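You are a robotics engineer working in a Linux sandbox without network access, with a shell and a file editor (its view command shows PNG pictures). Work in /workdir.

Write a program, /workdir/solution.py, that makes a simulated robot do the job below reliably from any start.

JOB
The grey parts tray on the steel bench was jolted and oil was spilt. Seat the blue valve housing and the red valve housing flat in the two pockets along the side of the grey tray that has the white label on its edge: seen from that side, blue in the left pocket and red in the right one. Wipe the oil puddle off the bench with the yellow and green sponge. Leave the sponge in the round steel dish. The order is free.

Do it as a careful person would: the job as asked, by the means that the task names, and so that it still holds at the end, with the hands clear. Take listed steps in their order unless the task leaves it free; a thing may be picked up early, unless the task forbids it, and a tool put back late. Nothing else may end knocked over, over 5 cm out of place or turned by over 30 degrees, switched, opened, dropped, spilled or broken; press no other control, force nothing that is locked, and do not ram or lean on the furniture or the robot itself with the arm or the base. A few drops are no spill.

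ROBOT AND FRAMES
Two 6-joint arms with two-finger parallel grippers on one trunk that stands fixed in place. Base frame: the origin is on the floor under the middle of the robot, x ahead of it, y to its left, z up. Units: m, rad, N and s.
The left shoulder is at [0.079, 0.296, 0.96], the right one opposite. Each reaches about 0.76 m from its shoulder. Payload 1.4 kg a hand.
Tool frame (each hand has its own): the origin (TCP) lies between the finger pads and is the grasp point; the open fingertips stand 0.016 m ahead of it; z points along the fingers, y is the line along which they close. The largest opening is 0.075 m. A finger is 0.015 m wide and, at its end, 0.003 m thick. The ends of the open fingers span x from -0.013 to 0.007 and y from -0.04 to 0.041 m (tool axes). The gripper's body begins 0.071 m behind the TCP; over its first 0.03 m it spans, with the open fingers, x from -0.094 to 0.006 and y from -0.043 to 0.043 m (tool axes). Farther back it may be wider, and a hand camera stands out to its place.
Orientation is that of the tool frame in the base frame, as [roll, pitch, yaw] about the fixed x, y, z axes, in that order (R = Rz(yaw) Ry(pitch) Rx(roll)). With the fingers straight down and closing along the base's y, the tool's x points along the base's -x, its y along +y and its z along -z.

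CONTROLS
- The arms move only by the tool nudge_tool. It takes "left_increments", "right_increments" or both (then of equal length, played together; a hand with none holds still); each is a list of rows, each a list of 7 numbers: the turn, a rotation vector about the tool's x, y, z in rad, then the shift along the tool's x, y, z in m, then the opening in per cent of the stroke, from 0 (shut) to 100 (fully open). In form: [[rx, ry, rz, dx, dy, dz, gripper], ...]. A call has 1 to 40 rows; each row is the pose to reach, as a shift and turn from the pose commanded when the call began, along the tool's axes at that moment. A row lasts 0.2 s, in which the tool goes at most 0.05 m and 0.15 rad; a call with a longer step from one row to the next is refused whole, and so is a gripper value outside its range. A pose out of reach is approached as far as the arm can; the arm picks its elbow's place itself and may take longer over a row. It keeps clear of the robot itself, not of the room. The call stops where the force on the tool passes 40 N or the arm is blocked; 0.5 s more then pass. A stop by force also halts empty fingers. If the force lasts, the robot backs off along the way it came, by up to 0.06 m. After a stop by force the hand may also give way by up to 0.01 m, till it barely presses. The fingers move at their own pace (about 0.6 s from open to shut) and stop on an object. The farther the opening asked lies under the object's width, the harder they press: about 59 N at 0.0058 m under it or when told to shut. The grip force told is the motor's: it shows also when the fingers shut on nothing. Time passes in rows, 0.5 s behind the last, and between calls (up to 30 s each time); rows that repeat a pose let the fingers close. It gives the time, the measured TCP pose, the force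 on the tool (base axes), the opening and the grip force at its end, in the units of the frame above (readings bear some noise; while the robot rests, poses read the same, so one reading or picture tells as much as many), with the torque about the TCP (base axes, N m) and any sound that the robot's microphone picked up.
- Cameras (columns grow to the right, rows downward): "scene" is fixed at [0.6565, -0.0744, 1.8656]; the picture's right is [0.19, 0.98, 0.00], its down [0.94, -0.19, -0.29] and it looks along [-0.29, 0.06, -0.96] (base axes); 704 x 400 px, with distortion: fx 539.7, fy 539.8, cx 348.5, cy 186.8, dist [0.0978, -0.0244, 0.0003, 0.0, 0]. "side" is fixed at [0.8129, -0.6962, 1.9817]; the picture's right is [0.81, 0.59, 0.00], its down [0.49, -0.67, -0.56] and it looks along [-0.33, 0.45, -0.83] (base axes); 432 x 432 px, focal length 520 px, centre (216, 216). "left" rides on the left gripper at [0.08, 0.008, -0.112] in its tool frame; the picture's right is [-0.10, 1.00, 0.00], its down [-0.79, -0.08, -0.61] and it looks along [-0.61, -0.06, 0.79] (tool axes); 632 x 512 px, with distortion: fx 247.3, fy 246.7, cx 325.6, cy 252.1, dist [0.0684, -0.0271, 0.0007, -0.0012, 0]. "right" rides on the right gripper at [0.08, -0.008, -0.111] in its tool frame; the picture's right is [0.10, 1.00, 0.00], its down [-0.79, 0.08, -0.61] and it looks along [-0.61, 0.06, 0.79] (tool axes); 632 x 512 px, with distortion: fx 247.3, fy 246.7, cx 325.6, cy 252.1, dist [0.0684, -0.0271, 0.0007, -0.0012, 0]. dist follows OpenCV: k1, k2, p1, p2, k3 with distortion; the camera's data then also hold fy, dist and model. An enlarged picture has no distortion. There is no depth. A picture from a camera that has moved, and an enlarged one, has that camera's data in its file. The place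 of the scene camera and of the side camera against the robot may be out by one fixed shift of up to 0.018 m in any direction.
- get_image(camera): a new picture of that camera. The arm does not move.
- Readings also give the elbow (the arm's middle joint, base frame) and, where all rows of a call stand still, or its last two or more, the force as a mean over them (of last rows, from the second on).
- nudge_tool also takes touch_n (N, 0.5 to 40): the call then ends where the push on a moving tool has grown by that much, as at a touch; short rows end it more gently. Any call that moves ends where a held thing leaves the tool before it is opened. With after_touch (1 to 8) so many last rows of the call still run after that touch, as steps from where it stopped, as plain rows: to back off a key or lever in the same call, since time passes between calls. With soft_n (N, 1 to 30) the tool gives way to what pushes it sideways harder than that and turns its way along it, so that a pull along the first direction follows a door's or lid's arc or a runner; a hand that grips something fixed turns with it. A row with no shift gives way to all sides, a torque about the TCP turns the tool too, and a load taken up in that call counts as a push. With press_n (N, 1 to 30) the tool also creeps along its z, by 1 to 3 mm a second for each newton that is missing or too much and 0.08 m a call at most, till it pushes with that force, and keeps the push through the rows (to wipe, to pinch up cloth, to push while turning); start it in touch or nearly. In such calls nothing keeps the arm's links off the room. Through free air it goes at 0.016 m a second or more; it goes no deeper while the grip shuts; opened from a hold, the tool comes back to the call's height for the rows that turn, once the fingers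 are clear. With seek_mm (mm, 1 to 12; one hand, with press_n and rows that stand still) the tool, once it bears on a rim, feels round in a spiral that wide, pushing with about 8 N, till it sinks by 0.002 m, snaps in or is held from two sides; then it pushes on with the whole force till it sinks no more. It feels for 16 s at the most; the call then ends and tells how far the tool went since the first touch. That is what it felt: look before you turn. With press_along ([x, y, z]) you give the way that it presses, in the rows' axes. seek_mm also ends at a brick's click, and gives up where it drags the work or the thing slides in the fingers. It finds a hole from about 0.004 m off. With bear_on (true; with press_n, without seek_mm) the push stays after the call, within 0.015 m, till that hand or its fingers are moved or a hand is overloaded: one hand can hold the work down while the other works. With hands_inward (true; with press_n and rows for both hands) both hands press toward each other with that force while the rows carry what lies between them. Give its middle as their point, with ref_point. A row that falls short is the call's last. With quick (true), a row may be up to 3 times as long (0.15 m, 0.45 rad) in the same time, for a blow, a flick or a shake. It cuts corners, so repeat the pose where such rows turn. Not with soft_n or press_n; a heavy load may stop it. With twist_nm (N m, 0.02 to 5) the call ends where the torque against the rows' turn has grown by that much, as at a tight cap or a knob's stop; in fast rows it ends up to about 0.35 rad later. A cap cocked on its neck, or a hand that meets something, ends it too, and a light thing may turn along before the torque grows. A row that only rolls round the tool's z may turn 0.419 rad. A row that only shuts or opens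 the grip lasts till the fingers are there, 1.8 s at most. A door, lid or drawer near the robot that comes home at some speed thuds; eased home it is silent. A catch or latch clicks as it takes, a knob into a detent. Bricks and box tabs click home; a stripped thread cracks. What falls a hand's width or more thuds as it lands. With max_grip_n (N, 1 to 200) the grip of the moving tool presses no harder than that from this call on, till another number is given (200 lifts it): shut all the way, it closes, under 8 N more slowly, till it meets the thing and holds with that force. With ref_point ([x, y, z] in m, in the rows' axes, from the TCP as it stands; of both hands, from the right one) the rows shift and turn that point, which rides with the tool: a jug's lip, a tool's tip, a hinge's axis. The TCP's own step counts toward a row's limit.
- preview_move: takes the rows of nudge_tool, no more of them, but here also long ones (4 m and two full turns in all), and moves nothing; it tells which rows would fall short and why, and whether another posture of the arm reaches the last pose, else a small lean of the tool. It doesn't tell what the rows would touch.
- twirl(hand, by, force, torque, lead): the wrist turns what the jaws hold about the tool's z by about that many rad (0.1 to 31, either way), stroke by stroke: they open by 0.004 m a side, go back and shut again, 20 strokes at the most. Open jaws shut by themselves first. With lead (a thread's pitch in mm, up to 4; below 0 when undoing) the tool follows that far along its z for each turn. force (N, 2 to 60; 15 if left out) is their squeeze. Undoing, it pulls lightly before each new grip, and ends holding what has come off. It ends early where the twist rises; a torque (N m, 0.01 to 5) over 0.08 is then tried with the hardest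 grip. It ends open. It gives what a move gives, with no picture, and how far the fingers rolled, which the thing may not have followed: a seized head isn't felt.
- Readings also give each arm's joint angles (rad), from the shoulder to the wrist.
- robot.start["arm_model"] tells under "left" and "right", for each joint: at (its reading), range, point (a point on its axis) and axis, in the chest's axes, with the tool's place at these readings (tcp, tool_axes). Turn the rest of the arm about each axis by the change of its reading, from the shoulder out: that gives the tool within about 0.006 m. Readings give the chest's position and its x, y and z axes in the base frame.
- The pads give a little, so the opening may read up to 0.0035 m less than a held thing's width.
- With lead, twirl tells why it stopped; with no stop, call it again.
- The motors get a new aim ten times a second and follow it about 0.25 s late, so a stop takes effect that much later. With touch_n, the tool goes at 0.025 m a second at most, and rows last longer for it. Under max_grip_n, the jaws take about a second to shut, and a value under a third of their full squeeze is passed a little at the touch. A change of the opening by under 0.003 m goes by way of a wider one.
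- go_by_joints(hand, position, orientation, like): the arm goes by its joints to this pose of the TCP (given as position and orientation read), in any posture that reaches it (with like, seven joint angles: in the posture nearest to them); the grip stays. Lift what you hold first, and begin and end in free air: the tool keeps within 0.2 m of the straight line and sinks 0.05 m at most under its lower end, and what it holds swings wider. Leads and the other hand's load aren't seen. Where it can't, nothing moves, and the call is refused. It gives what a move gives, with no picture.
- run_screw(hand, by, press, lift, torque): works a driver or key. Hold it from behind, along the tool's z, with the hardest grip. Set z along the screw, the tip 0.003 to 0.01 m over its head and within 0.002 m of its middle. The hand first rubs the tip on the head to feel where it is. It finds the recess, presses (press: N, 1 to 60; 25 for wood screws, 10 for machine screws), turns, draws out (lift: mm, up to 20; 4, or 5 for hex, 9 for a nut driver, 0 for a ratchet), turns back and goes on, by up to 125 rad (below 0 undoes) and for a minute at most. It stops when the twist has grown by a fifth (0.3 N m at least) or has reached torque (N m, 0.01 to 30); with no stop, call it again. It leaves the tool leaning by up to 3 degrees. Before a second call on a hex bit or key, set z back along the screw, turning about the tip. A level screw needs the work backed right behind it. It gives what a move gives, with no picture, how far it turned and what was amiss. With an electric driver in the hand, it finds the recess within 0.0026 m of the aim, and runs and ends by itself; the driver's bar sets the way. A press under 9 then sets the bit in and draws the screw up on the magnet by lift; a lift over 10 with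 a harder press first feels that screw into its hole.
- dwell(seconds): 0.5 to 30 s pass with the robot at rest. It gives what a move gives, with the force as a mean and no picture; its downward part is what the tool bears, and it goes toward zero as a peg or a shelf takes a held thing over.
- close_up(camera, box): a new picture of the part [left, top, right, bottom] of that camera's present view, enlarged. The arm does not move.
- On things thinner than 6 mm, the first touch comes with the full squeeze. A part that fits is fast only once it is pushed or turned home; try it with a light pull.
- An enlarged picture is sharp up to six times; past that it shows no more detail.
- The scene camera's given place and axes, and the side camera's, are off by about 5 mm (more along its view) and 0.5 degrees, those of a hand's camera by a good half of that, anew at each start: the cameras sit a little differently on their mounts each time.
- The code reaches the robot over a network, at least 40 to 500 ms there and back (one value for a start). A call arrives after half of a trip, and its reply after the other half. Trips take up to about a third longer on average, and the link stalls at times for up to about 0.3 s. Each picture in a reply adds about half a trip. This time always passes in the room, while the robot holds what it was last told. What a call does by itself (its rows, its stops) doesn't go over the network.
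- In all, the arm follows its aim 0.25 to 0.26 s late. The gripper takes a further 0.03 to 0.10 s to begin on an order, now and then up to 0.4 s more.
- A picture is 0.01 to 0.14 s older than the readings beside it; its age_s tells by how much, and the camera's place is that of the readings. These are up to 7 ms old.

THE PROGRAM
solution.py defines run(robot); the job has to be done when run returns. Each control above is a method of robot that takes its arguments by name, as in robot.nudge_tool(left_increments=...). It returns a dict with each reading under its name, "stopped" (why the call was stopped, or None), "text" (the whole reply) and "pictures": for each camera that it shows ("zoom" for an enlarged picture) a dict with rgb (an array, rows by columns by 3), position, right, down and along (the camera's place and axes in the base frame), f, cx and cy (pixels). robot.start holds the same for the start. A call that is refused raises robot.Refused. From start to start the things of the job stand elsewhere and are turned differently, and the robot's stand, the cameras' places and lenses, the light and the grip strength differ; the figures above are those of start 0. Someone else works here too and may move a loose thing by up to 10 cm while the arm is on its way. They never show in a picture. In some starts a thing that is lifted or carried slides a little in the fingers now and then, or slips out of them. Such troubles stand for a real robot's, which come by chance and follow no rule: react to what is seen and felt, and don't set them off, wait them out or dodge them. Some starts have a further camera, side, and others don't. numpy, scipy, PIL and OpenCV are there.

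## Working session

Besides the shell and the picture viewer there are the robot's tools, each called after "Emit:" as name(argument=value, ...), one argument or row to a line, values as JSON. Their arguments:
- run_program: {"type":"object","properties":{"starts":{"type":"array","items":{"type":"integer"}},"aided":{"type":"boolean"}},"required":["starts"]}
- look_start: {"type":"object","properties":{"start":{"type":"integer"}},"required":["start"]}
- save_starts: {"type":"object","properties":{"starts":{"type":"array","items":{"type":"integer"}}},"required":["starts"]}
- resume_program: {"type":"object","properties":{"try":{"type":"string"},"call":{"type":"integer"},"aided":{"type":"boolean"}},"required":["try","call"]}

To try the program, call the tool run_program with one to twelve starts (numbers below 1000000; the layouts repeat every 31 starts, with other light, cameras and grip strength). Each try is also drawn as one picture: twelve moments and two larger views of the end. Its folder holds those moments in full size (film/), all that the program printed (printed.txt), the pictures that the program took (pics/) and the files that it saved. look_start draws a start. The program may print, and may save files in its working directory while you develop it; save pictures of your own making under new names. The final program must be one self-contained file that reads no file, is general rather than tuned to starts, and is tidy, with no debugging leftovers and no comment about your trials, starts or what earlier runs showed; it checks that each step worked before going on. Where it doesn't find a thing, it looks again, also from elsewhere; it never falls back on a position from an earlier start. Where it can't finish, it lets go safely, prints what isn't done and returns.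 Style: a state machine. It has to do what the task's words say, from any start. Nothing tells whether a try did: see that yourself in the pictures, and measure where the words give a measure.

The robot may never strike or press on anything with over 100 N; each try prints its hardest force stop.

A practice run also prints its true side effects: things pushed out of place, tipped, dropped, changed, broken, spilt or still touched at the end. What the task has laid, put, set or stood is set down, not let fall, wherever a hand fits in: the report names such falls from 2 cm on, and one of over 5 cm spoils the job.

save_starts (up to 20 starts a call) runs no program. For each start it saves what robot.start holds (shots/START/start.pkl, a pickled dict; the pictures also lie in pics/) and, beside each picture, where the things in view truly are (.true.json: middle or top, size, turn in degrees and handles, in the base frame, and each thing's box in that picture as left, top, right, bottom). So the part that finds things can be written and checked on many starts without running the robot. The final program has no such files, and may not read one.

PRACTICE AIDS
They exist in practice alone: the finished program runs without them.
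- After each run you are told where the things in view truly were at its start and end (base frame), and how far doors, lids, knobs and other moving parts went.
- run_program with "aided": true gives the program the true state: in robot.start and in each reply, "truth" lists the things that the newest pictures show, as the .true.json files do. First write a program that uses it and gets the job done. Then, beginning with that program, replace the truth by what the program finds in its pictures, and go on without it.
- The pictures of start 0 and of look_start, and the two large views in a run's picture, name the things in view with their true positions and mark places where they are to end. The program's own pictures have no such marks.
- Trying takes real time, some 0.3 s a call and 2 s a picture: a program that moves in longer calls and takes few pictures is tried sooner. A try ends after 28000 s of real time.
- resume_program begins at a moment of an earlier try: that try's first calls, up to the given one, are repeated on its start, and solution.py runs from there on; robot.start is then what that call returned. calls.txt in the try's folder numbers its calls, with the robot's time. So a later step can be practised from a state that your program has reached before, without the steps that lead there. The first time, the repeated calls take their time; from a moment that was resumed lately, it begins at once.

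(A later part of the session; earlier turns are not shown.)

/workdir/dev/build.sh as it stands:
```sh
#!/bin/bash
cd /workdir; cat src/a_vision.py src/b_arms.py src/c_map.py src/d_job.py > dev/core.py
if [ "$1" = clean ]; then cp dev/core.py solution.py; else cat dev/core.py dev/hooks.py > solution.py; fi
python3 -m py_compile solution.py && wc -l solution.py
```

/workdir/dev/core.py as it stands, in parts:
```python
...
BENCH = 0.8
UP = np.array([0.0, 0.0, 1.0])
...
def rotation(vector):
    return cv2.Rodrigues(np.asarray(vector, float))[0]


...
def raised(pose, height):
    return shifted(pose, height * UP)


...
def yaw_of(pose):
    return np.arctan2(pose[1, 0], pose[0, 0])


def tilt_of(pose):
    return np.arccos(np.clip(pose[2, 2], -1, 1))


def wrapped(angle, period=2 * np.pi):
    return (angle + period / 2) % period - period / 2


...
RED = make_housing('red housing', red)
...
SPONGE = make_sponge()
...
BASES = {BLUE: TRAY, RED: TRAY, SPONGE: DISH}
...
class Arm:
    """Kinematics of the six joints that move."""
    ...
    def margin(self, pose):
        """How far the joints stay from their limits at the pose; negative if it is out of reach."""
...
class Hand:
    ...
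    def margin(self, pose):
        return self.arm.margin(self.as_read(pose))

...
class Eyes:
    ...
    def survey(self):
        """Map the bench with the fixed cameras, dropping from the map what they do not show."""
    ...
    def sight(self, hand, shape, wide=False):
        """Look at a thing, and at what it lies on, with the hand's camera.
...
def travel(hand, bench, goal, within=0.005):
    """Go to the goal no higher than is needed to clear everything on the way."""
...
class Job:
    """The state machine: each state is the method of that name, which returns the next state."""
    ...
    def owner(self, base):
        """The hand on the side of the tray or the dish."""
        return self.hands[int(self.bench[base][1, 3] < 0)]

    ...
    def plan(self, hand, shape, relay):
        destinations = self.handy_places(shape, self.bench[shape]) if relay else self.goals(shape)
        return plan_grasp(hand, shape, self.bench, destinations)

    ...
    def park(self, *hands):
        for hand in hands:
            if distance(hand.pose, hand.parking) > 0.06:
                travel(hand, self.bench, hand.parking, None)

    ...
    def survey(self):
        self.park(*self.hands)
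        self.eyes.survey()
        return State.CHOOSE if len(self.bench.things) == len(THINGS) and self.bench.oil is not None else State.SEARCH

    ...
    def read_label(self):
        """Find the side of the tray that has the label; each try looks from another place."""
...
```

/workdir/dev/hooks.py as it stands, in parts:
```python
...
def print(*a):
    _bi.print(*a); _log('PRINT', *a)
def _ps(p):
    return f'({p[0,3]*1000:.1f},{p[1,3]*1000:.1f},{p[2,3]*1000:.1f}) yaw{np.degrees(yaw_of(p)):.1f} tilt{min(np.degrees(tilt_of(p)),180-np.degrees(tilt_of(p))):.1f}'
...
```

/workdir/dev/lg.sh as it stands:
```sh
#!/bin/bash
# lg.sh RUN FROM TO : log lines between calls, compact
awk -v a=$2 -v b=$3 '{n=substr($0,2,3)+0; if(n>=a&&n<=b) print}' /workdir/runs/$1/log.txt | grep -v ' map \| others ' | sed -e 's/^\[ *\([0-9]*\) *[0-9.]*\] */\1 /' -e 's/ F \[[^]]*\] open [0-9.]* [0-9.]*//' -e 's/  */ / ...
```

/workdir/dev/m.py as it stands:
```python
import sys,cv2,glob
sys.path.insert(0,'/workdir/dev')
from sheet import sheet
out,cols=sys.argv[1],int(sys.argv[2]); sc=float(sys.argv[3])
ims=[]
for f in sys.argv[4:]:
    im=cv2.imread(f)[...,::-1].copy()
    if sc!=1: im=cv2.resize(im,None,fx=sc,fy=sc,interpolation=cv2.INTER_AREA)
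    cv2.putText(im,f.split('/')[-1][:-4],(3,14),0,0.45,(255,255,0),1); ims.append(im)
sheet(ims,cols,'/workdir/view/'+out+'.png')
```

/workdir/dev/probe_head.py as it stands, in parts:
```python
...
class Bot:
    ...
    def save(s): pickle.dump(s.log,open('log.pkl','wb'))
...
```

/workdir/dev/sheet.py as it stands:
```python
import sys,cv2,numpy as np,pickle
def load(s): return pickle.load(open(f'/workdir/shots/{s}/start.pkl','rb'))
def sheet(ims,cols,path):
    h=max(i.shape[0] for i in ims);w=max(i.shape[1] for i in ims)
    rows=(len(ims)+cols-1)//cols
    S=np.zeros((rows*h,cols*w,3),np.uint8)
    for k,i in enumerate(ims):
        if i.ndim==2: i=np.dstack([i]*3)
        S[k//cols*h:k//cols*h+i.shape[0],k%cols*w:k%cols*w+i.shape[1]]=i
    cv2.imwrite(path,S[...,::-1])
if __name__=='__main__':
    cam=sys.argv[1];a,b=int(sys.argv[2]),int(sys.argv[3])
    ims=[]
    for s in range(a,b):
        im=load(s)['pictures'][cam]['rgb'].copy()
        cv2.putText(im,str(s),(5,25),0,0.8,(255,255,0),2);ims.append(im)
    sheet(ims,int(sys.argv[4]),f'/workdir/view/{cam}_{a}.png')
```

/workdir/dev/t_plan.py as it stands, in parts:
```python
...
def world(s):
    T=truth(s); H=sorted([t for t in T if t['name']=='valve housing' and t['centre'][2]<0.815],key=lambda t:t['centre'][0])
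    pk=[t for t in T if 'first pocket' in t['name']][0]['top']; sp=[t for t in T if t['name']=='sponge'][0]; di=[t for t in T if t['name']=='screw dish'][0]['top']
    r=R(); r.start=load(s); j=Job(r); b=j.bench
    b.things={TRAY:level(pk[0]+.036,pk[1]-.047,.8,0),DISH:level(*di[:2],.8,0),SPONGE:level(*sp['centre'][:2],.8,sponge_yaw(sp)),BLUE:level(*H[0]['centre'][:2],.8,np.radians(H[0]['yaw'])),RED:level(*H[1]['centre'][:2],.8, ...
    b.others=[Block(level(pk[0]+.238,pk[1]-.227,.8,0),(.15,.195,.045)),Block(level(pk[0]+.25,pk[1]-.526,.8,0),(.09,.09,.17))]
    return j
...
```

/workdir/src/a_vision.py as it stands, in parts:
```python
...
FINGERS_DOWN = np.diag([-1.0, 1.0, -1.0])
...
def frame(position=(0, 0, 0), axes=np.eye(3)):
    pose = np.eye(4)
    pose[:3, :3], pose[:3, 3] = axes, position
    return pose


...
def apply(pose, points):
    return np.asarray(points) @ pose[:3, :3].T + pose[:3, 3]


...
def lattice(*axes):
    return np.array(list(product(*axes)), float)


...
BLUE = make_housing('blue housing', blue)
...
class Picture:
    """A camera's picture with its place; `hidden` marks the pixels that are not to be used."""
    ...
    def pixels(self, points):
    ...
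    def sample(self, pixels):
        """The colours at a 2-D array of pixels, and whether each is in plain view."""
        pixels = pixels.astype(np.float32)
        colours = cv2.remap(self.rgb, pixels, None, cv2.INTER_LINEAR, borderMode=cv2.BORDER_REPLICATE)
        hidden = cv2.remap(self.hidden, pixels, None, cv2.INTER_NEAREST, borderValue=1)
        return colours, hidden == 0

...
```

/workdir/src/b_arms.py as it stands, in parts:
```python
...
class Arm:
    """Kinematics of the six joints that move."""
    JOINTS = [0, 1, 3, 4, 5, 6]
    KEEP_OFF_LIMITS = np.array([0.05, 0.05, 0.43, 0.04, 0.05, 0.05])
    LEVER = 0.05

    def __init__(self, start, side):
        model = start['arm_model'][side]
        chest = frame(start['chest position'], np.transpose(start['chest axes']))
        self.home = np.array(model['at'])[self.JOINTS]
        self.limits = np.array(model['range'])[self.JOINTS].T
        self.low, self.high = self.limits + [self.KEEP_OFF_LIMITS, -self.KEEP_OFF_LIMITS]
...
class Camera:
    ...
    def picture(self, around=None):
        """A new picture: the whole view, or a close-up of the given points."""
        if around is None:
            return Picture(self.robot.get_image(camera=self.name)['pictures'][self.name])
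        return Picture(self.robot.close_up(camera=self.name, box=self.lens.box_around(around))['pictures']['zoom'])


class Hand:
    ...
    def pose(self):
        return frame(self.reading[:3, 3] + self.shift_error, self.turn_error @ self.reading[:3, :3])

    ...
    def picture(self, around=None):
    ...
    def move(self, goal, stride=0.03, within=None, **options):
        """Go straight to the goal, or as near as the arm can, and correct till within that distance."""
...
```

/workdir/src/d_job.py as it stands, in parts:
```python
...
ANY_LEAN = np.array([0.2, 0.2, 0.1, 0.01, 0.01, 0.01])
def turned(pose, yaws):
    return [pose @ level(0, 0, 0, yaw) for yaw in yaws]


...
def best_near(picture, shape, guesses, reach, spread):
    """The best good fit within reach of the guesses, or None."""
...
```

View /workdir/start0/pics/000_scene.png

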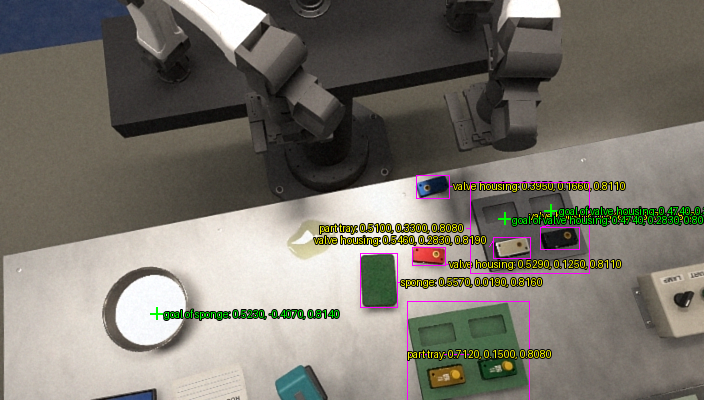

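```bash
cd /workdir && dev/lg.sh 011_start30 19 47 150; ls runs/011_start30 | head -60 | tr '\n' ' '; ls runs/011_start30/pics | head
```

```text
19 grip (0,) 0.0276 55.4 (465.0,88.8,824.2) yaw-177.2 tilt0.3 
20 move left 4 (465.1,88.6,838.7) yaw-177.4 tilt0.4 miss [ 0.1 -0.2 -3.5] 0.2 
21 load s0.94 c0.90 (465.5,88.3,815.0) yaw2.4 tilt0.1 inhand [-0.5 -0.4 23.7] dturn [-0.1 -0. 0.3]
21 STATE SEAT blue
22 move left 2 (464.8,88.9,851.5) yaw-177.3 tilt0.5 miss [-0.3 0.3 -2.2] 0.1 
23 move left 16 (528.8,335.5,860.4) yaw-89.3 tilt0.1 miss [3. 3.2 3.7] 0.5 
24 load s0.91 c0.86 (528.4,336.9,834.5) yaw90.5 tilt2.3 inhand [-1.3 0.5 25.9] dturn [-0.3 -2. -0.1]
24 fit tray 0.04 OK s0.86 c1.00 v0.41 (563.4,295.1,801.6) yaw0.1 tilt2.8
24 err left [ 1.8 2.1 -1.9] [ 0.7 2.5 -0.7]
25 move left 2 (524.7,331.8,843.8) yaw-89.7 tilt2.3 miss [-1.9 -0.6 -3.2] 0.6 
26 move left 1 (526.7,332.0,846.6) yaw-89.6 tilt2.1 miss [ 0.1 -0.4 -0.4] 0.2 
27 load s0.95 c0.90 (526.0,332.6,822.5) yaw90.3 tilt0.6 inhand [-1.5 0.7 24.1] dturn [-0.3 0.7 -0.1]
27 fit tray 0.015 OK s0.96 c1.00 v0.22 (562.9,286.5,801.5) yaw0.2 tilt0.5
27 err left [ 1.2 1.9 -3.6] [ 0.2 2.7 -0.6]
28 move left 4 (525.2,331.0,832.0) yaw-89.8 tilt1.8 miss [-1.4 -1. -1.1] 0.3 
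29 load s0.89 c0.90 (524.8,326.8,813.7) yaw90.8 tilt4.7 inhand [ 3.6 0.4 18.5] dturn [-0.4 4.5 -0.6]
29 fit tray 0.015 OK s0.97 c1.00 v0.18 (562.4,283.8,799.4) yaw0.1 tilt0.1
29 err left [ 1. 3.8 -3. ] [ 0.3 2.7 -0.4]
30 move left 1 (524.7,334.0,837.8) yaw-90.4 tilt2.6 miss [-1.6 -1.5 -1.8] 0.5 
31 move left 1 (526.2,335.6,839.9) yaw-90.3 tilt2.8 miss [-0.1 0.1 0.3] 0.2 
32 load s0.95 c0.90 (526.2,338.1,816.0) yaw89.5 tilt4.2 inhand [-1.3 0.3 24. ] dturn [ 0.6 -4.3 0.8]
32 fit tray 0.015 OK s0.96 c1.00 v0.22 (562.3,287.0,800.1) yaw0.4 tilt0.1
32 err left [ 1. 2.8 -2.9] [ 0.4 2.7 -0.5]
33 move left 1 (528.1,331.5,848.5) yaw-89.6 tilt1.2 miss [ 1.7 -0.6 3.4] 0.8 
34 move left 1 (527.8,332.6,846.9) yaw-89.6 tilt1.2 miss [1.4 0.5 1.8] 0.3 
35 move left 1 (527.4,332.1,847.2) yaw-89.6 tilt1.2 miss [1. 0. 2.1] 0.3 
36 move left 1 (524.7,332.1,843.1) yaw-89.4 tilt1.6 miss [-1.7 0. -2. ] 0.4 
37 load s0.90 c0.95 (524.4,327.4,825.9) yaw91.4 tilt5.2 inhand [ 4.3 0.2 17.3] dturn [-0.9 4.9 -1.1]
37 fit tray 0.015 OK s0.96 c1.00 v0.17 (561.8,287.4,799.9) yaw0.4 tilt0.1
37 err left [ 1.5 1.4 -2.8] [ 0.4 2.7 -0.7]
38 move left 1 (525.8,336.2,838.1) yaw-90.3 tilt3.1 miss [-0.2 0.2 -0.5] 0.6 
39 load s0.91 c0.90 (525.0,337.1,815.5) yaw90.2 tilt3.0 inhand [ 0.3 1.2 22.6] dturn [-0.1 -3.5 0.4]
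39 fit tray 0.015 OK s0.96 c1.00 v0.21 (562.9,283.5,800.8) yaw0.0 tilt0.4
39 err left [ 0.9 3.6 -3.2] [ 0.6 2.9 -0.4]
40 move left 2 (526.9,332.5,842.8) yaw-90.5 tilt1.1 miss [ 0.1 -0.6 -0.9] 0.4 
41 load s0.89 c0.90 (526.8,329.0,824.5) yaw87.8 tilt4.2 inhand [ 3.6 0.4 18.3] dturn [3.2 3. 2. ]
41 fit tray 0.015 OK s0.95 c1.00 v0.18 (561.7,288.5,799.9) yaw0.5 tilt0.2
41 err left [ 1.6 1.3 -3.3] [ 0.5 2.8 -0.6]
42 move left 1 (527.4,337.8,839.7) yaw-88.1 tilt3.7 miss [0.3 2.4 0.2] 0.5 
43 move left 1 (527.5,336.3,838.4) yaw-88.1 tilt3.6 miss [ 0.4 0.9 -1.1] 0.3 
44 load s0.87 c0.90 (526.4,335.7,817.3) yaw90.5 tilt1.9 inhand [ 1.6 0.3 21.1] dturn [-0.8 -1.8 -0.1]
44 fit tray 0.015 OK s0.97 c1.00 v0.21 (561.9,283.2,798.9) yaw0.1 tilt0.3
44 err left [ 1.7 3.9 -2.2] [ 0.7 2.6 -0.5]
45 move left 1 (526.1,333.6,838.8) yaw-88.2 tilt1.6 miss [-0.7 -0.3 -3.3] 0.1 
46 load s0.86 c0.90 (523.8,328.9,821.8) yaw92.9 tilt4.8 inhand [ 5. 2. 16.9] dturn [-3.7 3.1 -2.4]
46 fit tray 0.015 OK s0.95 c1.00 v0.17 (562.8,287.3,800.9) yaw0.3 tilt0.3
46 err left [ 1.3 2.8 -3.3] [ 0.4 2.7 -0.5]
46 PRINT SEAT: the left hand does not come to its place over the tray
46 STATE RECOVER blue
46 STATE PUT_DOWN blue
47 move left 1 (525.9,334.1,852.0) yaw-88.1 tilt1.7 miss [ 0.2 1.6 -0.3] 0.2 
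calls.txt f009_01_oil.jpg f011_03_grey.jpg f014_05_blue.jpg f016_06_blue.jpg f018_07_blue.jpg f024_08_load.jpg f024_10_grey.jpg f027_11_load.jpg f027_12_grey.jpg f029_13_load.jpg f029_14_grey.jpg f032_15_load.jpg f032_16_grey.jpg f037_17_load.jpg f037_18_grey.jpg f039_19_load.jpg f039_20_grey.jpg f041_21_load.jpg f041_22_grey.jpg f044_23_load.jpg f044_24_grey.jpg f046_25_load.jpg f046_26_grey.jpg f057_28_blue.jpg f059_29_blue.jpg f061_30_blue.jpg f065_31_blue.jpg f068_32_load.jpg f071_33_load.jpg f071_35_grey.jpg f076_36_load.jpg f076_37_grey.jpg f080_38_load.jpg f080_39_grey.jpg f083_40_load.jpg f083_41_grey.jpg f088_42_load.jpg f088_43_grey.jpg f091_44_load.jpg f091_45_grey.jpg f093_46_load.jpg f093_47_grey.jpg f103_49_blue.jpg f105_50_blue.jpg f107_51_blue.jpg f110_52_load.jpg f113_54_grey.jpg f117_55_grey.jpg f119_56_grey.jpg f121_57_grey.jpg f123_58_load.jpg f123_59_grey.jpg f126_60_load.jpg f126_61_grey.jpg f129_62_load.jpg f129_63_grey.jpg f131_64_load.jpg f131_65_grey.jpg f133_66_load.jpg 000_left.json
000_left.png
000_right.json
000_right.png
000_scene.json
000_scene.png
000_side.json
000_side.png
004_scene.json
004_scene.png
```

```bash
cd /workdir && d=runs/011_start30; python3 dev/m.py s30 2 1.0 $d/f024_08_load.jpg $d/f027_11_load.jpg $d/f029_13_load.jpg $d/f037_17_load.jpg; ls $d/pics | sed -n 10,40p | tr '\n' ' '; cat $d/pics/029_zoom.json
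```

```text
004_scene.png 005_zoom.json 005_zoom.png 006_zoom.json 006_zoom.png 007_zoom.json 007_zoom.png 008_zoom.json 008_zoom.png 009_zoom.json 009_zoom.png 011_zoom.json 011_zoom.png 013_left.json 013_left.png 014_zoom.json 014_zoom.png 017_left.json 017_left.png 019_zoom.json 019_zoom.png 021_zoom.json 021_zoom.png 025_zoom.json 025_zoom.png 029_left.json 029_left.png 032_zoom.json 032_zoom.png 035_zoom.json 035_zoom.png cat: runs/011_start30/pics/029_zoom.json: No such file or directory
```

View /workdir/view/s30.png

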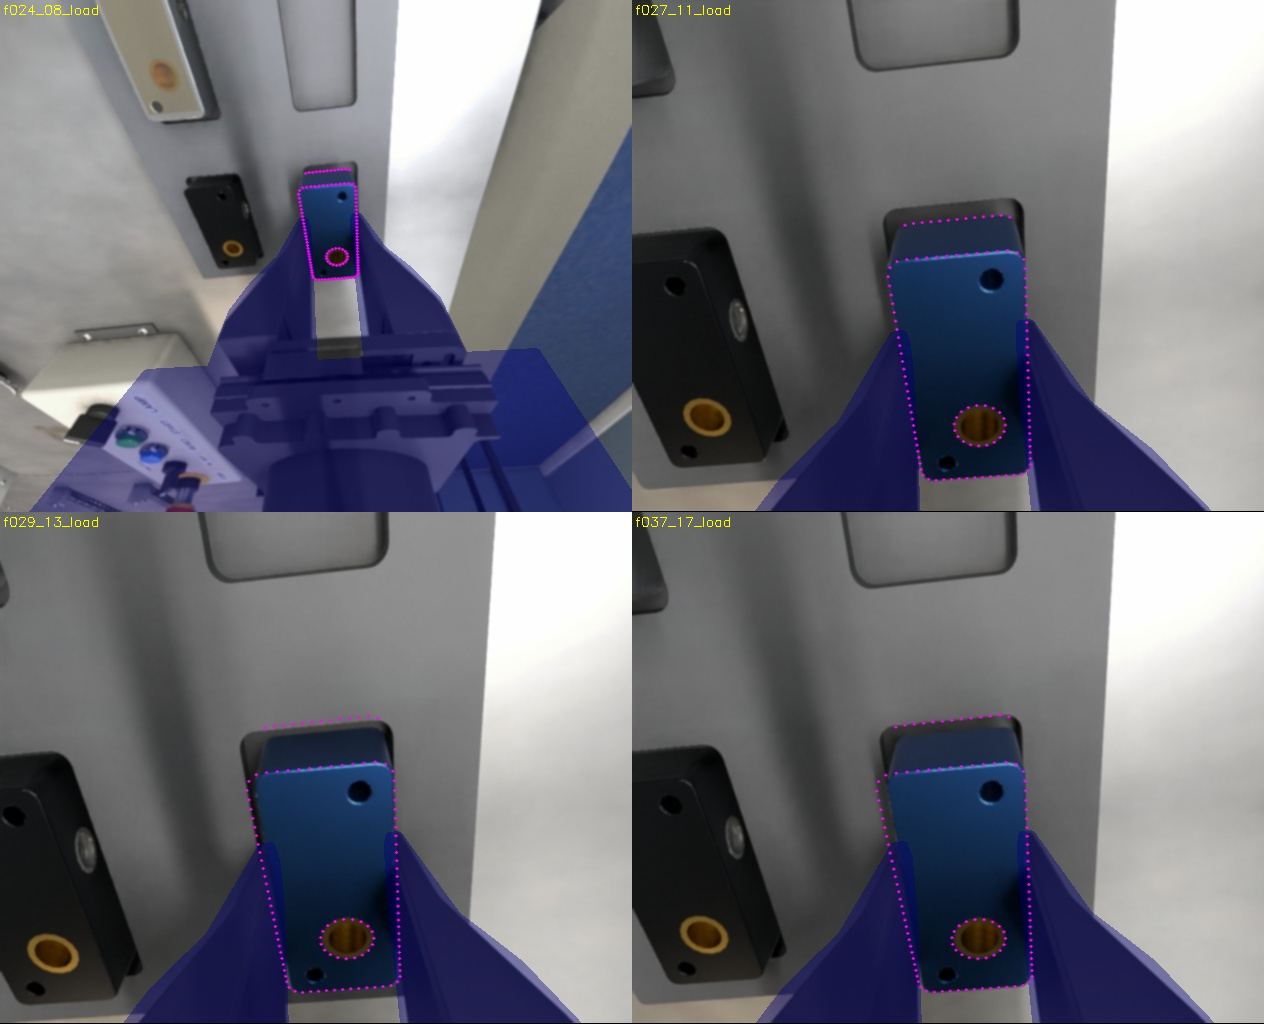

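```bash
cd /workdir && cat dev/t_err.py | head -20; cat runs/011_start30/pics/032_zoom.json; sed -n 20,34p runs/011_start30/calls.txt | cut -c1-200; ls runs/011_*/w*.pkl | wc -l; du -sh runs; df -h /workdir | tail -1
```

```text
# for each wide look: reading's elbow, and the pose error that the best fit implies
from t_plan import *
import glob,json,re
def pic(d):
    p=Picture.__new__(Picture); p.rgb=d['rgb'].astype(np.float32); p.hidden=d['hidden'].copy(); p.pose=d['pose'].copy(); p.focal=d['focal']; p.centre=d['centre']; p.dist=d['dist']; return p
SH={s.name:s for s in THINGS}
if __name__=='__main__':
  run=sys.argv[1]; s=int(run.split('start')[1]); j=world(s); L=open(f'../runs/{run}/log.txt').read().split('\n')
  a=j.hands[0].arm
  for e in (0.035,0.26,0.4,0.465,0.6,0.75,0.9):
    q=a.home.copy(); q[2]=e; P=a.forward(q)[1]; print(e,round(norm(P[4]-P[1]),4),round(norm(P[3]-P[1]),4),end=' | ')
  print(a.limits.T, a.points, a.tool[:3,3])
  err={'left':(np.zeros(3),np.zeros(3)),'right':(np.zeros(3),np.zeros(3))}; last=None; mp={}
  for l in L:
    n=lambda t:np.array([float(x) for x in re.findall(r'-?\d+\.?\d*',t)])
    if ' map ' in l: mp[l.split('map ')[1].split(' (')[0]]=n(l.split('(')[1])[:3]
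  for f in sorted(glob.glob(f'../runs/{run}/w*.pkl')):
    d=pickle.load(open(f,'rb')); call=int(f.split('/w')[1][:3]); 
    pre=[l for l in L if ' err ' in l and int(l[1:4])<call]; side=[l for l in L if ' move ' in l and int(l[1:4])<call][-1].split('move ')[1].split()[0]
    pre=[l for l in pre if side in l]; 
{"position": [0.5131, 0.2552, 0.9634], "right": [-0.9959, 0.0775, -0.0467], "down": [0.0368, 0.8177, 0.5745], "along": [0.0827, 0.5704, -0.8172], "f": 591.6, "cx": 320.1, "cy": 413.1, "age_s": 0.035}20 40.7 s nudge_tool
21 41.0 s close_up
22 42.4 s nudge_tool
23 46.4 s nudge_tool
24 46.6 s get_image
25 48.2 s nudge_tool
26 49.1 s nudge_tool
27 49.4 s close_up
28 51.4 s nudge_tool
29 51.6 s close_up
30 53.0 s nudge_tool
31 54.0 s nudge_tool
32 54.2 s close_up
33 55.6 s nudge_tool
34 56.6 s nudge_tool
129
760M	runs
/dev/vda        252G  2.4G   79G   3% /
```

```bash
cd /workdir && cat > dev/t_holes.py <<'EOF'
from t_plan import *
import json,glob
from PIL import Image
def zoom(run,name):
    d=json.load(open(f'/workdir/runs/{run}/pics/{name}.json')); d['rgb']=np.array(Image.open(f'/workdir/runs/{run}/pics/{name}.png').convert('RGB')); return Picture(d)
j=world(30); h=j.hands[0]; out=[]
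for name in ('025_zoom','032_zoom'):
    p=zoom('011_start30',name); tool=p.pose@inv(h.mount); 
    g=tool@frame((-0.001,0,0.024),FINGERS_DOWN)
    fits=[best_near(p,BLUE,[gg],0.01,ANY_LEAN) for gg in turned(g,(0,np.pi))]
    f=max(filter(None,fits),key=lambda f:f.score); print(f.support,(inv(tool)@f.pose)[:3,3])
    P=lattice(np.arange(-.035,.035,.0001),np.arange(-.02,.02,.0001),[0.022]).reshape(700,400,3)
    im=p.sample(p.pixels(apply(f.pose,P)))[0]; im=np.clip((im/255)**0.5*255,0,255).astype(np.uint8)
    for k in range(0,700,50): im[k,::4]=255
    for k in range(0,400,50): im[::4,k]=255
    out.append(im)
Image.fromarray(np.hstack(out)).save('/workdir/view/holes.png')
EOF
cd dev && python3 t_holes.py
```

```text
0.9286122389646633 [0.0032 0.0036 0.0223]
0.9357278392881917 [0.0029 0.0037 0.0226]
```

View /workdir/view/holes.png

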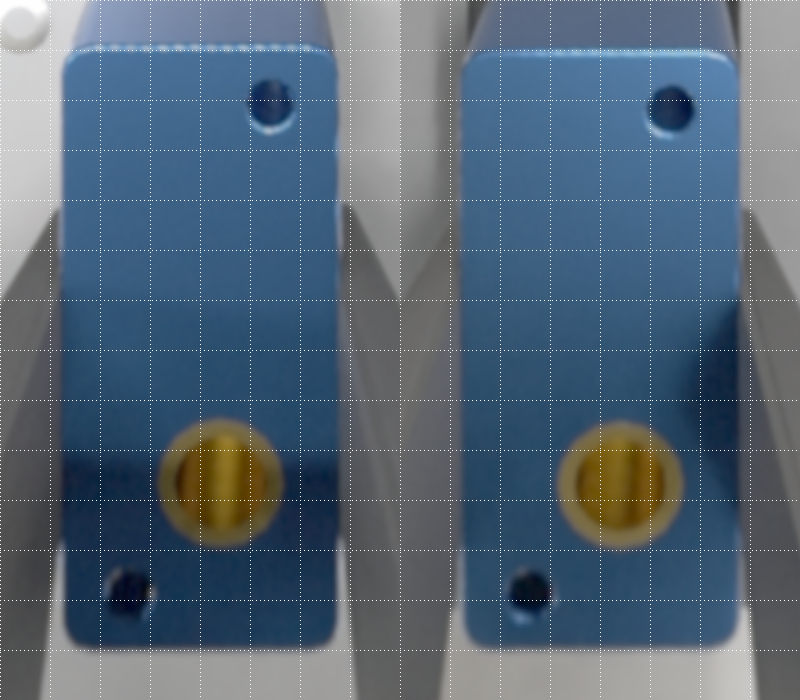

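```bash
cd /workdir && cat > dev/t_plan2.py <<'EOF'
from t_plan import *
Arm.KEEP_OFF_LIMITS[2]=float(sys.argv[1])-0.035
import core
def rc(hand,pose):
    m=hand.margin(pose); return np.inf if m<0 else 60*max(0,0.08-m)
core.reach_cost=rc
for s in range(31):
    j=world(s); o=[]
    for sh in(BLUE,RED,SPONGE):
        h=j.owner(BASES[sh]); g,c=j.plan(h,sh,False); d=j.bench[sh][:2,3]-h.arm.points[0,:2]
        phi=np.degrees(wrapped(yaw_of(j.bench[sh])-np.arctan2(d[1],d[0]),np.pi))
        o.append(f'{sh.name[:1]} r{norm(d)*1000:.0f} phi{phi:3.0f} '+('NONE' if g is None else f'c{c:3.0f} L{180-np.degrees(tilt_of(g.tool)):2.0f} R{np.degrees(np.arcsin(g.tool[2,1])):3.0f} o{g.opening*1000:.0f}'))
    print(s,' | '.join(o),flush=True)
a=j.hands[0].arm; print(a.limits.T,a.points)
EOF
cd dev && python3 t_plan2.py 0.9
```

```text
0 b r361 phi-62 c  3 L 0 R  0 o54 | r r501 phi-86 c  7 L 0 R  0 o54 | s r591 phi-41 c 39 L40 R  0 o75
1 b r389 phi 41 c  1 L 0 R  0 o54 | r r502 phi 40 c 11 L16 R  0 o54 | s r557 phi 73 c 49 L13 R 12 o75
2 b r418 phi-15 c  2 L 0 R  0 o54 | r r487 phi-36 c 10 L12 R  0 o54 | s r503 phi 59 c 10 L 4 R  0 o75
3 b r375 phi 21 c  0 L 0 R  0 o54 | r r473 phi-49 c  5 L 4 R  0 o54 | s r477 phi -7 c  7 L 8 R  0 o75
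4 b r414 phi-17 c  2 L 0 R  0 o54 | r r503 phi -9 c 12 L12 R  0 o54 | s r522 phi  9 c 16 L20 R  0 o75
5 b r437 phi 64 c  1 L 0 R  0 o54 | r r562 phi 35 c 27 L28 R  0 o54 | s r489 phi -2 c  9 L12 R  0 o75
6 b r314 phi-76 c  3 L 0 R  0 o54 | r r493 phi-13 c  9 L12 R  0 o54 | s r528 phi 34 c 18 L20 R  0 o75
7 b r424 phi-86 c  2 L 0 R  0 o54 | r r510 phi 18 c 11 L16 R  0 o54 | s r412 phi  1 c  2 L 0 R  0 o75
8 b r374 phi 19 c  6 L 0 R  0 o42 | r r555 phi 16 c 21 L24 R  0 o54 | s r515 phi-68 c 11 L 8 R  0 o75
9 b r356 phi 41 c  1 L 0 R  0 o54 | r r495 phi 68 c  4 L 0 R  0 o54 | s r602 phi 23 c 38 L36 R  0 o75
10 b r383 phi 23 c  7 L 0 R  0 o42 | r r500 phi 27 c  9 L12 R  0 o54 | s r431 phi-38 c  1 L 0 R  0 o75
11 b r432 phi-89 c  2 L 0 R  0 o54 | r r504 phi 65 c  5 L 0 R  0 o54 | s r510 phi-84 c 15 L 4 R -4 o75
12 b r437 phi 18 c  0 L 0 R  0 o54 | r r516 phi 11 c 11 L16 R  0 o54 | s r600 phi 81 c107 L38 R-19 o75
13 b r370 phi -9 c  1 L 0 R  0 o54 | r r528 phi-14 c 15 L20 R  0 o54 | s r540 phi 15 c 20 L24 R  0 o75
14 b r366 phi-17 c  1 L 0 R  0 o54 | r r498 phi 43 c 10 L12 R  0 o54 | s r579 phi 61 c 46 L28 R  4 o75
15 b r380 phi -3 c  1 L 0 R  0 o54 | r r556 phi 86 c 45 L28 R  0 o75 | s r407 phi-59 c  1 L 0 R  0 o75
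16 b r395 phi  6 c  1 L 0 R  0 o54 | r r469 phi-63 c  3 L 0 R  0 o54 | s r548 phi-26 c 20 L24 R  0 o75
17 b r408 phi-62 c  3 L 0 R  0 o54 | r r514 phi-89 c 17 L 4 R -4 o54 | s r473 phi 45 c  7 L 4 R  0 o75
18 b r354 phi 41 c  1 L 0 R  0 o54 | r r523 phi 48 c 18 L20 R  0 o54 | s r557 phi-49 c 31 L32 R  0 o75
19 b r470 phi-21 c  6 L 8 R  0 o54 | r r569 phi-17 c 25 L28 R  0 o54 | s r500 phi-56 c 12 L16 R  0 o75
20 b r392 phi  6 c  1 L 0 R  0 o54 | r r514 phi 30 c 12 L16 R  0 o54 | s r500 phi 23 c 11 L12 R  0 o75
21 b r432 phi-73 c  3 L 0 R  0 o54 | r r523 phi-22 c 16 L20 R  0 o54 | s r537 phi 24 c 20 L24 R  0 o75
22 b r369 phi-37 c  2 L 0 R  0 o54 | r r483 phi-88 c  3 L 0 R  0 o54 | s r544 phi-68 c 30 L13 R -4 o75
23 b r430 phi 39 c  1 L 0 R  0 o54 | r r514 phi-42 c 15 L16 R  0 o54 | s r509 phi 26 c 14 L16 R  0 o75
24 b r316 phi-55 c  3 L 0 R  0 o54 | r r482 phi 42 c  5 L 8 R  0 o54 | s r540 phi 75 c 34 L 8 R  8 o75
25 b r357 phi 20 c  1 L 0 R  0 o54 | r r512 phi-42 c 14 L16 R  0 o54 | s r536 phi-23 c 19 L20 R  0 o75
26 b r373 phi 80 c  2 L 0 R  0 o54 | r r517 phi-47 c 16 L20 R  0 o54 | s r571 phi 42 c 34 L32 R  0 o75
27 b r385 phi 87 c  2 L 0 R  0 o54 | r r490 phi-41 c 10 L12 R  0 o54 | s r442 phi 28 c  3 L 0 R  0 o75
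28 b r426 phi 32 c  0 L 0 R  0 o54 | r r479 phi-67 c 27 L 8 R  0 o75 | s r530 phi-88 c 33 L 8 R  8 o75
29 b r398 phi-46 c  3 L 0 R  0 o54 | r r545 phi-86 c 39 L12 R-12 o54 | s r445 phi 12 c  2 L 0 R  0 o75
30 b r458 phi 30 c  2 L 4 R  0 o54 | r r593 phi-90 c 53 L32 R  0 o75 | s r635 phi 52 c 99 L49 R-11 o75
[[-2.5831  3.0194]
 [-1.5359  2.0595]
 [ 0.0349  3.0543]
 [-1.5359  1.5359]
 [ 0.0349  3.1067]
 [-2.0595  2.0595]] [[0.0599 0.3001 0.9192]
 [0.0774 0.2903 0.9601]
 [0.1271 0.2626 1.2179]
 [0.3466 0.1403 1.2404]
 [0.3815 0.1209 1.1667]
 [0.3473 0.1401 1.1311]]
```

```bash
cd /workdir && sed -i 's/KEEP_OFF_LIMITS = np.array(\[0.05, 0.05, 0.43, 0.04, 0.05, 0.05\])/KEEP_OFF_LIMITS = np.array([0.05, 0.05, 0.83, 0.04, 0.05, 0.05])/' src/b_arms.py && dev/build.sh && cat > dev/p_drag.py <<'EOF'

def _run(robot):
    j = Job(robot); j.survey(); j.read_label(); bench = j.bench; hand = j.hands[1]; j.park(j.hands[0])
    out = bench[SPONGE][:3, 3] - hand.arm.points[0]; out[2] = 0; out /= norm(out); az = np.arctan2(out[1], out[0]); side = np.cross(UP, out)
    def tool(tip, lean, rel):
        R = rotation(-side * np.radians(lean)) @ rotation(UP * (az + np.radians(rel))) @ FINGERS_DOWN
        return frame(tip - R @ (0, 0, 0.016), R)
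    def tip(h, back=0.015): return bench[SPONGE][:3, 3] * (1, 1, 0) - back * out + UP * (BENCH + h)
    for lean in range(0, 60, 2):
        if hand.margin(tool(tip(0.07, 0.04), lean, -100)) > 0.02 and hand.margin(tool(tip(0.04), lean, -100)) > 0.02: break
    print('lean', lean, _ps(bench[SPONGE]))
    hand.wanted_opening = 0.004
    travel(hand, bench, tool(tip(0.07, 0.04), lean, -100)); j.eyes.sight(hand, SPONGE, True)
    hand.move(tool(tip(0.042), lean, -100), 0.01, 0.003); j.eyes.sight(hand, SPONGE, True)
    hand.move(tool(tip(0.03), lean, -100), 0.005)
    down = [float(v) for v in -UP @ hand.pose[:3, :3]]
    hand.move(tool(tip(0.028, 0.11), lean, -100), 0.01, press_n=4, press_along=down)
    hand.picture()
    hand.move(raised(hand.pose, 0.04), 0.01); hand.picture()
    j.survey(); print(_ps(bench[SPONGE]))
EOF
cat dev/core.py dev/hooks.py dev/p_drag.py > solution.py
```

```text
1561 solution.py
```

Emit:
run_program(
  starts=[12,30],
)

```text
start 12: the program ran to its end; ended at 40 s after 25 calls; force stops 0; side effects: sponge tipped; sponge was laid on the spill, not wiped over it; picture: runs/012_start12/film.png
truly, at the start (base frame, m): valve housing middle [0.449, 0.1, 0.811], turned -9.0 degrees; grey tray first pocket top [0.474, 0.327, 0.808], turned -90.0 degrees; valve housing middle [0.536, 0.1, 0.811], turned -12.0 degrees; grey tray second pocket top [0.474, 0.233, 0.808], turned -90.0 degrees; sponge middle [0.618, -0.081, 0.816]; screw dish top [0.491, -0.351, 0.814], turned 166.0 degrees; part tray middle [0.51, 0.28, 0.808], turned -90.0 degrees; valve housing middle [0.546, 0.233, 0.819], turned -90.0 degrees; valve housing middle [0.546, 0.327, 0.819], turned -90.0 degrees; steel parts dish middle [0.491,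 -0.351, 0.821], turned 166.0 degrees
truly, at the end (base frame, m): valve housing middle [0.449, 0.1, 0.811], turned -9.0 degrees; grey tray first pocket top [0.474, 0.327, 0.808], turned -90.0 degrees; valve housing middle [0.536, 0.1, 0.811], turned -12.0 degrees; grey tray second pocket top [0.474, 0.233, 0.808], turned -90.0 degrees; sponge middle [0.581, -0.09, 0.833]; screw dish top [0.491, -0.351, 0.814], turned 166.0 degrees; steel parts dish middle [0.491, -0.351, 0.821], turned 166.0 degrees; part tray middle [0.51, 0.28, 0.808], turned -90.0 degrees; valve housing middle [0.546, 0.327, 0.819], turned -90.0 degrees; valve housing middle [0.546, 0.233, 0.819], turned -90.0 degrees
truly, parts that move: cell lamp switch turns from 0 (shut) to 90 (open) degrees: 90 at the start, 90 to 90 on the way, 90 at the end; start button slides from 0 (shut) to 4 (open) mm: -0 at the start, -0 to -0 on the way, -0 at the end; tools drawer slides from 0 (shut) to 400 (open) mm: 0 at the start, 0 to 0 on the way, 0 at the end
lean 20 (623.0,-73.2,800.0) yaw102.6 tilt0.0
(686.1,43.6,800.0) yaw-1.6 tilt0.0
calls 25 clock 38.0 cpu 5

start 30: the program ran to its end; ended at 41 s after 27 calls; force stops 0; side effects: sponge tipped; sponge was laid on the spill, not wiped over it; picture: runs/012_start30/film.png
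truly, at the start (base frame, m): valve housing middle [0.464, 0.084, 0.811], turned -178.0 degrees; grey tray first pocket top [0.524, 0.327, 0.808], turned -90.0 degrees; valve housing middle [0.62, 0.105, 0.811], turned 71.0 degrees; grey tray second pocket top [0.524, 0.233, 0.808], turned -90.0 degrees; sponge middle [0.653, -0.073, 0.816]; screw dish top [0.485, -0.291, 0.814], turned -166.0 degrees; part tray middle [0.56, 0.28, 0.808], turned -90.0 degrees; valve housing middle [0.596, 0.233, 0.819], turned -90.0 degrees; steel parts dish middle [0.485, -0.291, 0.821], turned -166.0 degrees; valve housing middle [0.596, 0.327, 0.819], turned -90.0 degrees
truly, at the end (base frame, m): valve housing middle [0.464, 0.084, 0.811], turned -178.0 degrees; grey tray first pocket top [0.524, 0.327, 0.808], turned -90.0 degrees; valve housing middle [0.62, 0.105, 0.811], turned 71.0 degrees; grey tray second pocket top [0.524, 0.233, 0.808], turned -90.0 degrees; sponge middle [0.619, -0.072, 0.833]; screw dish top [0.485, -0.291, 0.814], turned -166.0 degrees; steel parts dish middle [0.485, -0.291, 0.821], turned -166.0 degrees; part tray middle [0.56, 0.28, 0.808], turned -90.0 degrees; valve housing middle [0.596, 0.327, 0.819], turned -90.0 degrees
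truly, parts that move: cell lamp switch turns from 0 (shut) to 90 (open) degrees: 90 at the start, 90 to 90 on the way, 90 at the end; start button slides from 0 (shut) to 4 (open) mm: -0 at the start, -0 to -0 on the way, -0 at the end; tools drawer slides from 0 (shut) to 400 (open) mm: 0 at the start, 0 to 0 on the way, 0 at the end
lean 28 (657.6,-68.7,800.0) yaw73.6 tilt0.0
(743.3,167.1,800.0) yaw178.3 tilt0.0
calls 27 clock 39.8 cpu 5
```

```bash
cd /workdir && awk '{n=substr($0,2,3)+0; if(n>=12) print}' runs/012_start12/log.txt | grep -v 'others\| oil' | cut -c1-200; ls runs/012_start12 runs/012_start12/pics | tr '\n' ' '
```

```text
[ 12   15.6]    label 2.021412
[ 13   19.5]  move left 10 (219.5,477.6,1005.1) yaw-134.1 tilt0.5 miss [-0.5 -2.4  5.1] 0.5 F [1.3, -0.5, -0.2] open 0.0749 0.2  
[ 13   19.5] PRINT lean 20 (623.0,-73.2,800.0) yaw102.6 tilt0.0
[ 14   24.0]  move right 18 (583.5,-88.8,889.5) yaw102.6 tilt20.6 miss [2.7 1.4 4.5] 0.7 F [-11.3, -5.1, -1.1] open 0.0039 0.0  
[ 15   24.0]    fit sponge 0.04 OK  s0.92 c1.00 v0.91 (618.1,-58.6,811.5) yaw107.3 tilt4.5
[ 15   24.0]    err right [11.  -1.6 -8.8] [-0.4  4.5 -4.7]
[ 16   26.1]  move right 4 (603.7,-81.2,857.3) yaw102.3 tilt19.6 miss [-0.4 -0.3  0.3] 0.4 F [5.7, 2.2, 2.0] open 0.0039 0.1  
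[ 17   26.1]    fit sponge 0.04 OK  s0.91 c1.00 v0.82 (623.5,-71.7,800.7) yaw102.2 tilt1.0
[ 17   26.1]    err right [11.2 -4.  -9.3] [ 0.3  5.2 -4.3]
[ 18   28.1]  move right 3 (604.7,-81.9,845.6) yaw102.4 tilt20.1 miss [ 0.7 -1.1  0.5] 0.1 F [12.5, 1.7, 0.7] open 0.0039 0.2  
[ 19   30.9]  move right 10 (520.2,-115.5,815.1) yaw102.5 tilt20.8 miss [  4.3   0.8 -28. ] 0.8 F [4.6, 2.7, -0.9] open 0.0039 0.0 {'press_n': 4, 'press_along': [-0.05898787342863531, -0.3381474809673
[ 21   33.3]  move right 5 (519.1,-116.4,847.8) yaw102.5 tilt20.0 miss [-1.1 -0.9 -7.3] 0.8 F [-0.3, -0.5, -3.0] open 0.0039 0.0  
[ 22   33.3] STATE SURVEY None
[ 23   38.0]  move right 17 (219.8,-477.9,1000.6) yaw133.9 tilt0.2 miss [-0.2  2.1  0.6] 0.3 F [-0.9, 5.6, -4.4] open 0.0039 0.0  
[ 24   38.0]    fit grey tray 0.02 OK  s0.90 c1.00 v1.00 (511.3,287.9,802.5) yaw0.5 tilt0.0
[ 24   38.0]    fit steel dish 0.02 OK  s0.95 c1.00 v1.00 (496.5,-344.8,799.8) yaw-0.7 tilt0.0
[ 24   38.0]    fit sponge 0.02 BAD s0.49 c0.00 v1.00 (608.8,-74.9,820.3) yaw102.6 tilt0.0
[ 25   38.0]    fit sponge 0.01 OK  s0.55 c0.70 v1.00 (689.4,50.4,770.5) yaw-1.6 tilt0.0
[ 25   38.0]    fit blue housing 0.02 OK  s0.93 c0.95 v1.00 (449.7,111.0,789.1) yaw172.2 tilt0.0
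[ 25   38.0]    fit red housing 0.02 OK  s0.81 c0.93 v1.00 (538.7,109.4,796.7) yaw168.8 tilt0.0
[ 25   38.0]    map grey tray (511.2,289.0,800.0) yaw0.5 tilt0.0
[ 25   38.0]    map steel dish (496.5,-344.8,800.0) yaw-0.7 tilt0.0
[ 25   38.0]    map sponge (686.1,43.6,800.0) yaw-1.6 tilt0.0
[ 25   38.0]    map blue housing (451.1,107.8,800.0) yaw172.2 tilt0.0
[ 25   38.0]    map red housing (538.9,108.4,800.0) yaw168.8 tilt0.0
[ 25   38.0] PRINT (686.1,43.6,800.0) yaw-1.6 tilt0.0
[ 25   38.0] PRINT calls 25 clock 38.0 cpu 5
runs/012_start12: calls.txt f009_01_oil.jpg f011_03_grey.jpg f015_05_sponge.jpg f017_07_sponge.jpg f024_08_sponge_BAD.jpg film film.png log.txt pics printed.txt solution.py w011_02.pkl w015_04.pkl w017_06.pkl  runs/012_start12/pics: 000_left.json 000_left.png 000_right.json 000_right.png 000_scene.json 000_scene.png 000_side.json 000_side.png 004_scene.json 004_scene.png 005_zoom.json 005_zoom.png 006_zoom.json 006_zoom.png 007_zoom.json 007_zoom.png 008_zoom.json 008_zoom.png 009_zoom.json 009_zoom.png 010_zoom.json 010_zoom.png 013_left.json 013_left.png 014_zoom.json 014_zoom.png 018_right.json 018_right.png 021_right.json 021_right.png 024_right.json 024_right.png 027_right.json 027_right.png 030_scene.json 030_scene.png 031_zoom.json 031_zoom.png 
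```

```bash
cd /workdir && d=runs/012_start12; python3 dev/m.py drag 3 0.7 $d/f015_05_sponge.jpg $d/f017_07_sponge.jpg $d/pics/024_right.png $d/pics/027_right.png $d/pics/030_scene.png $d/pics/031_zoom.png
```

```text
(no output)
```

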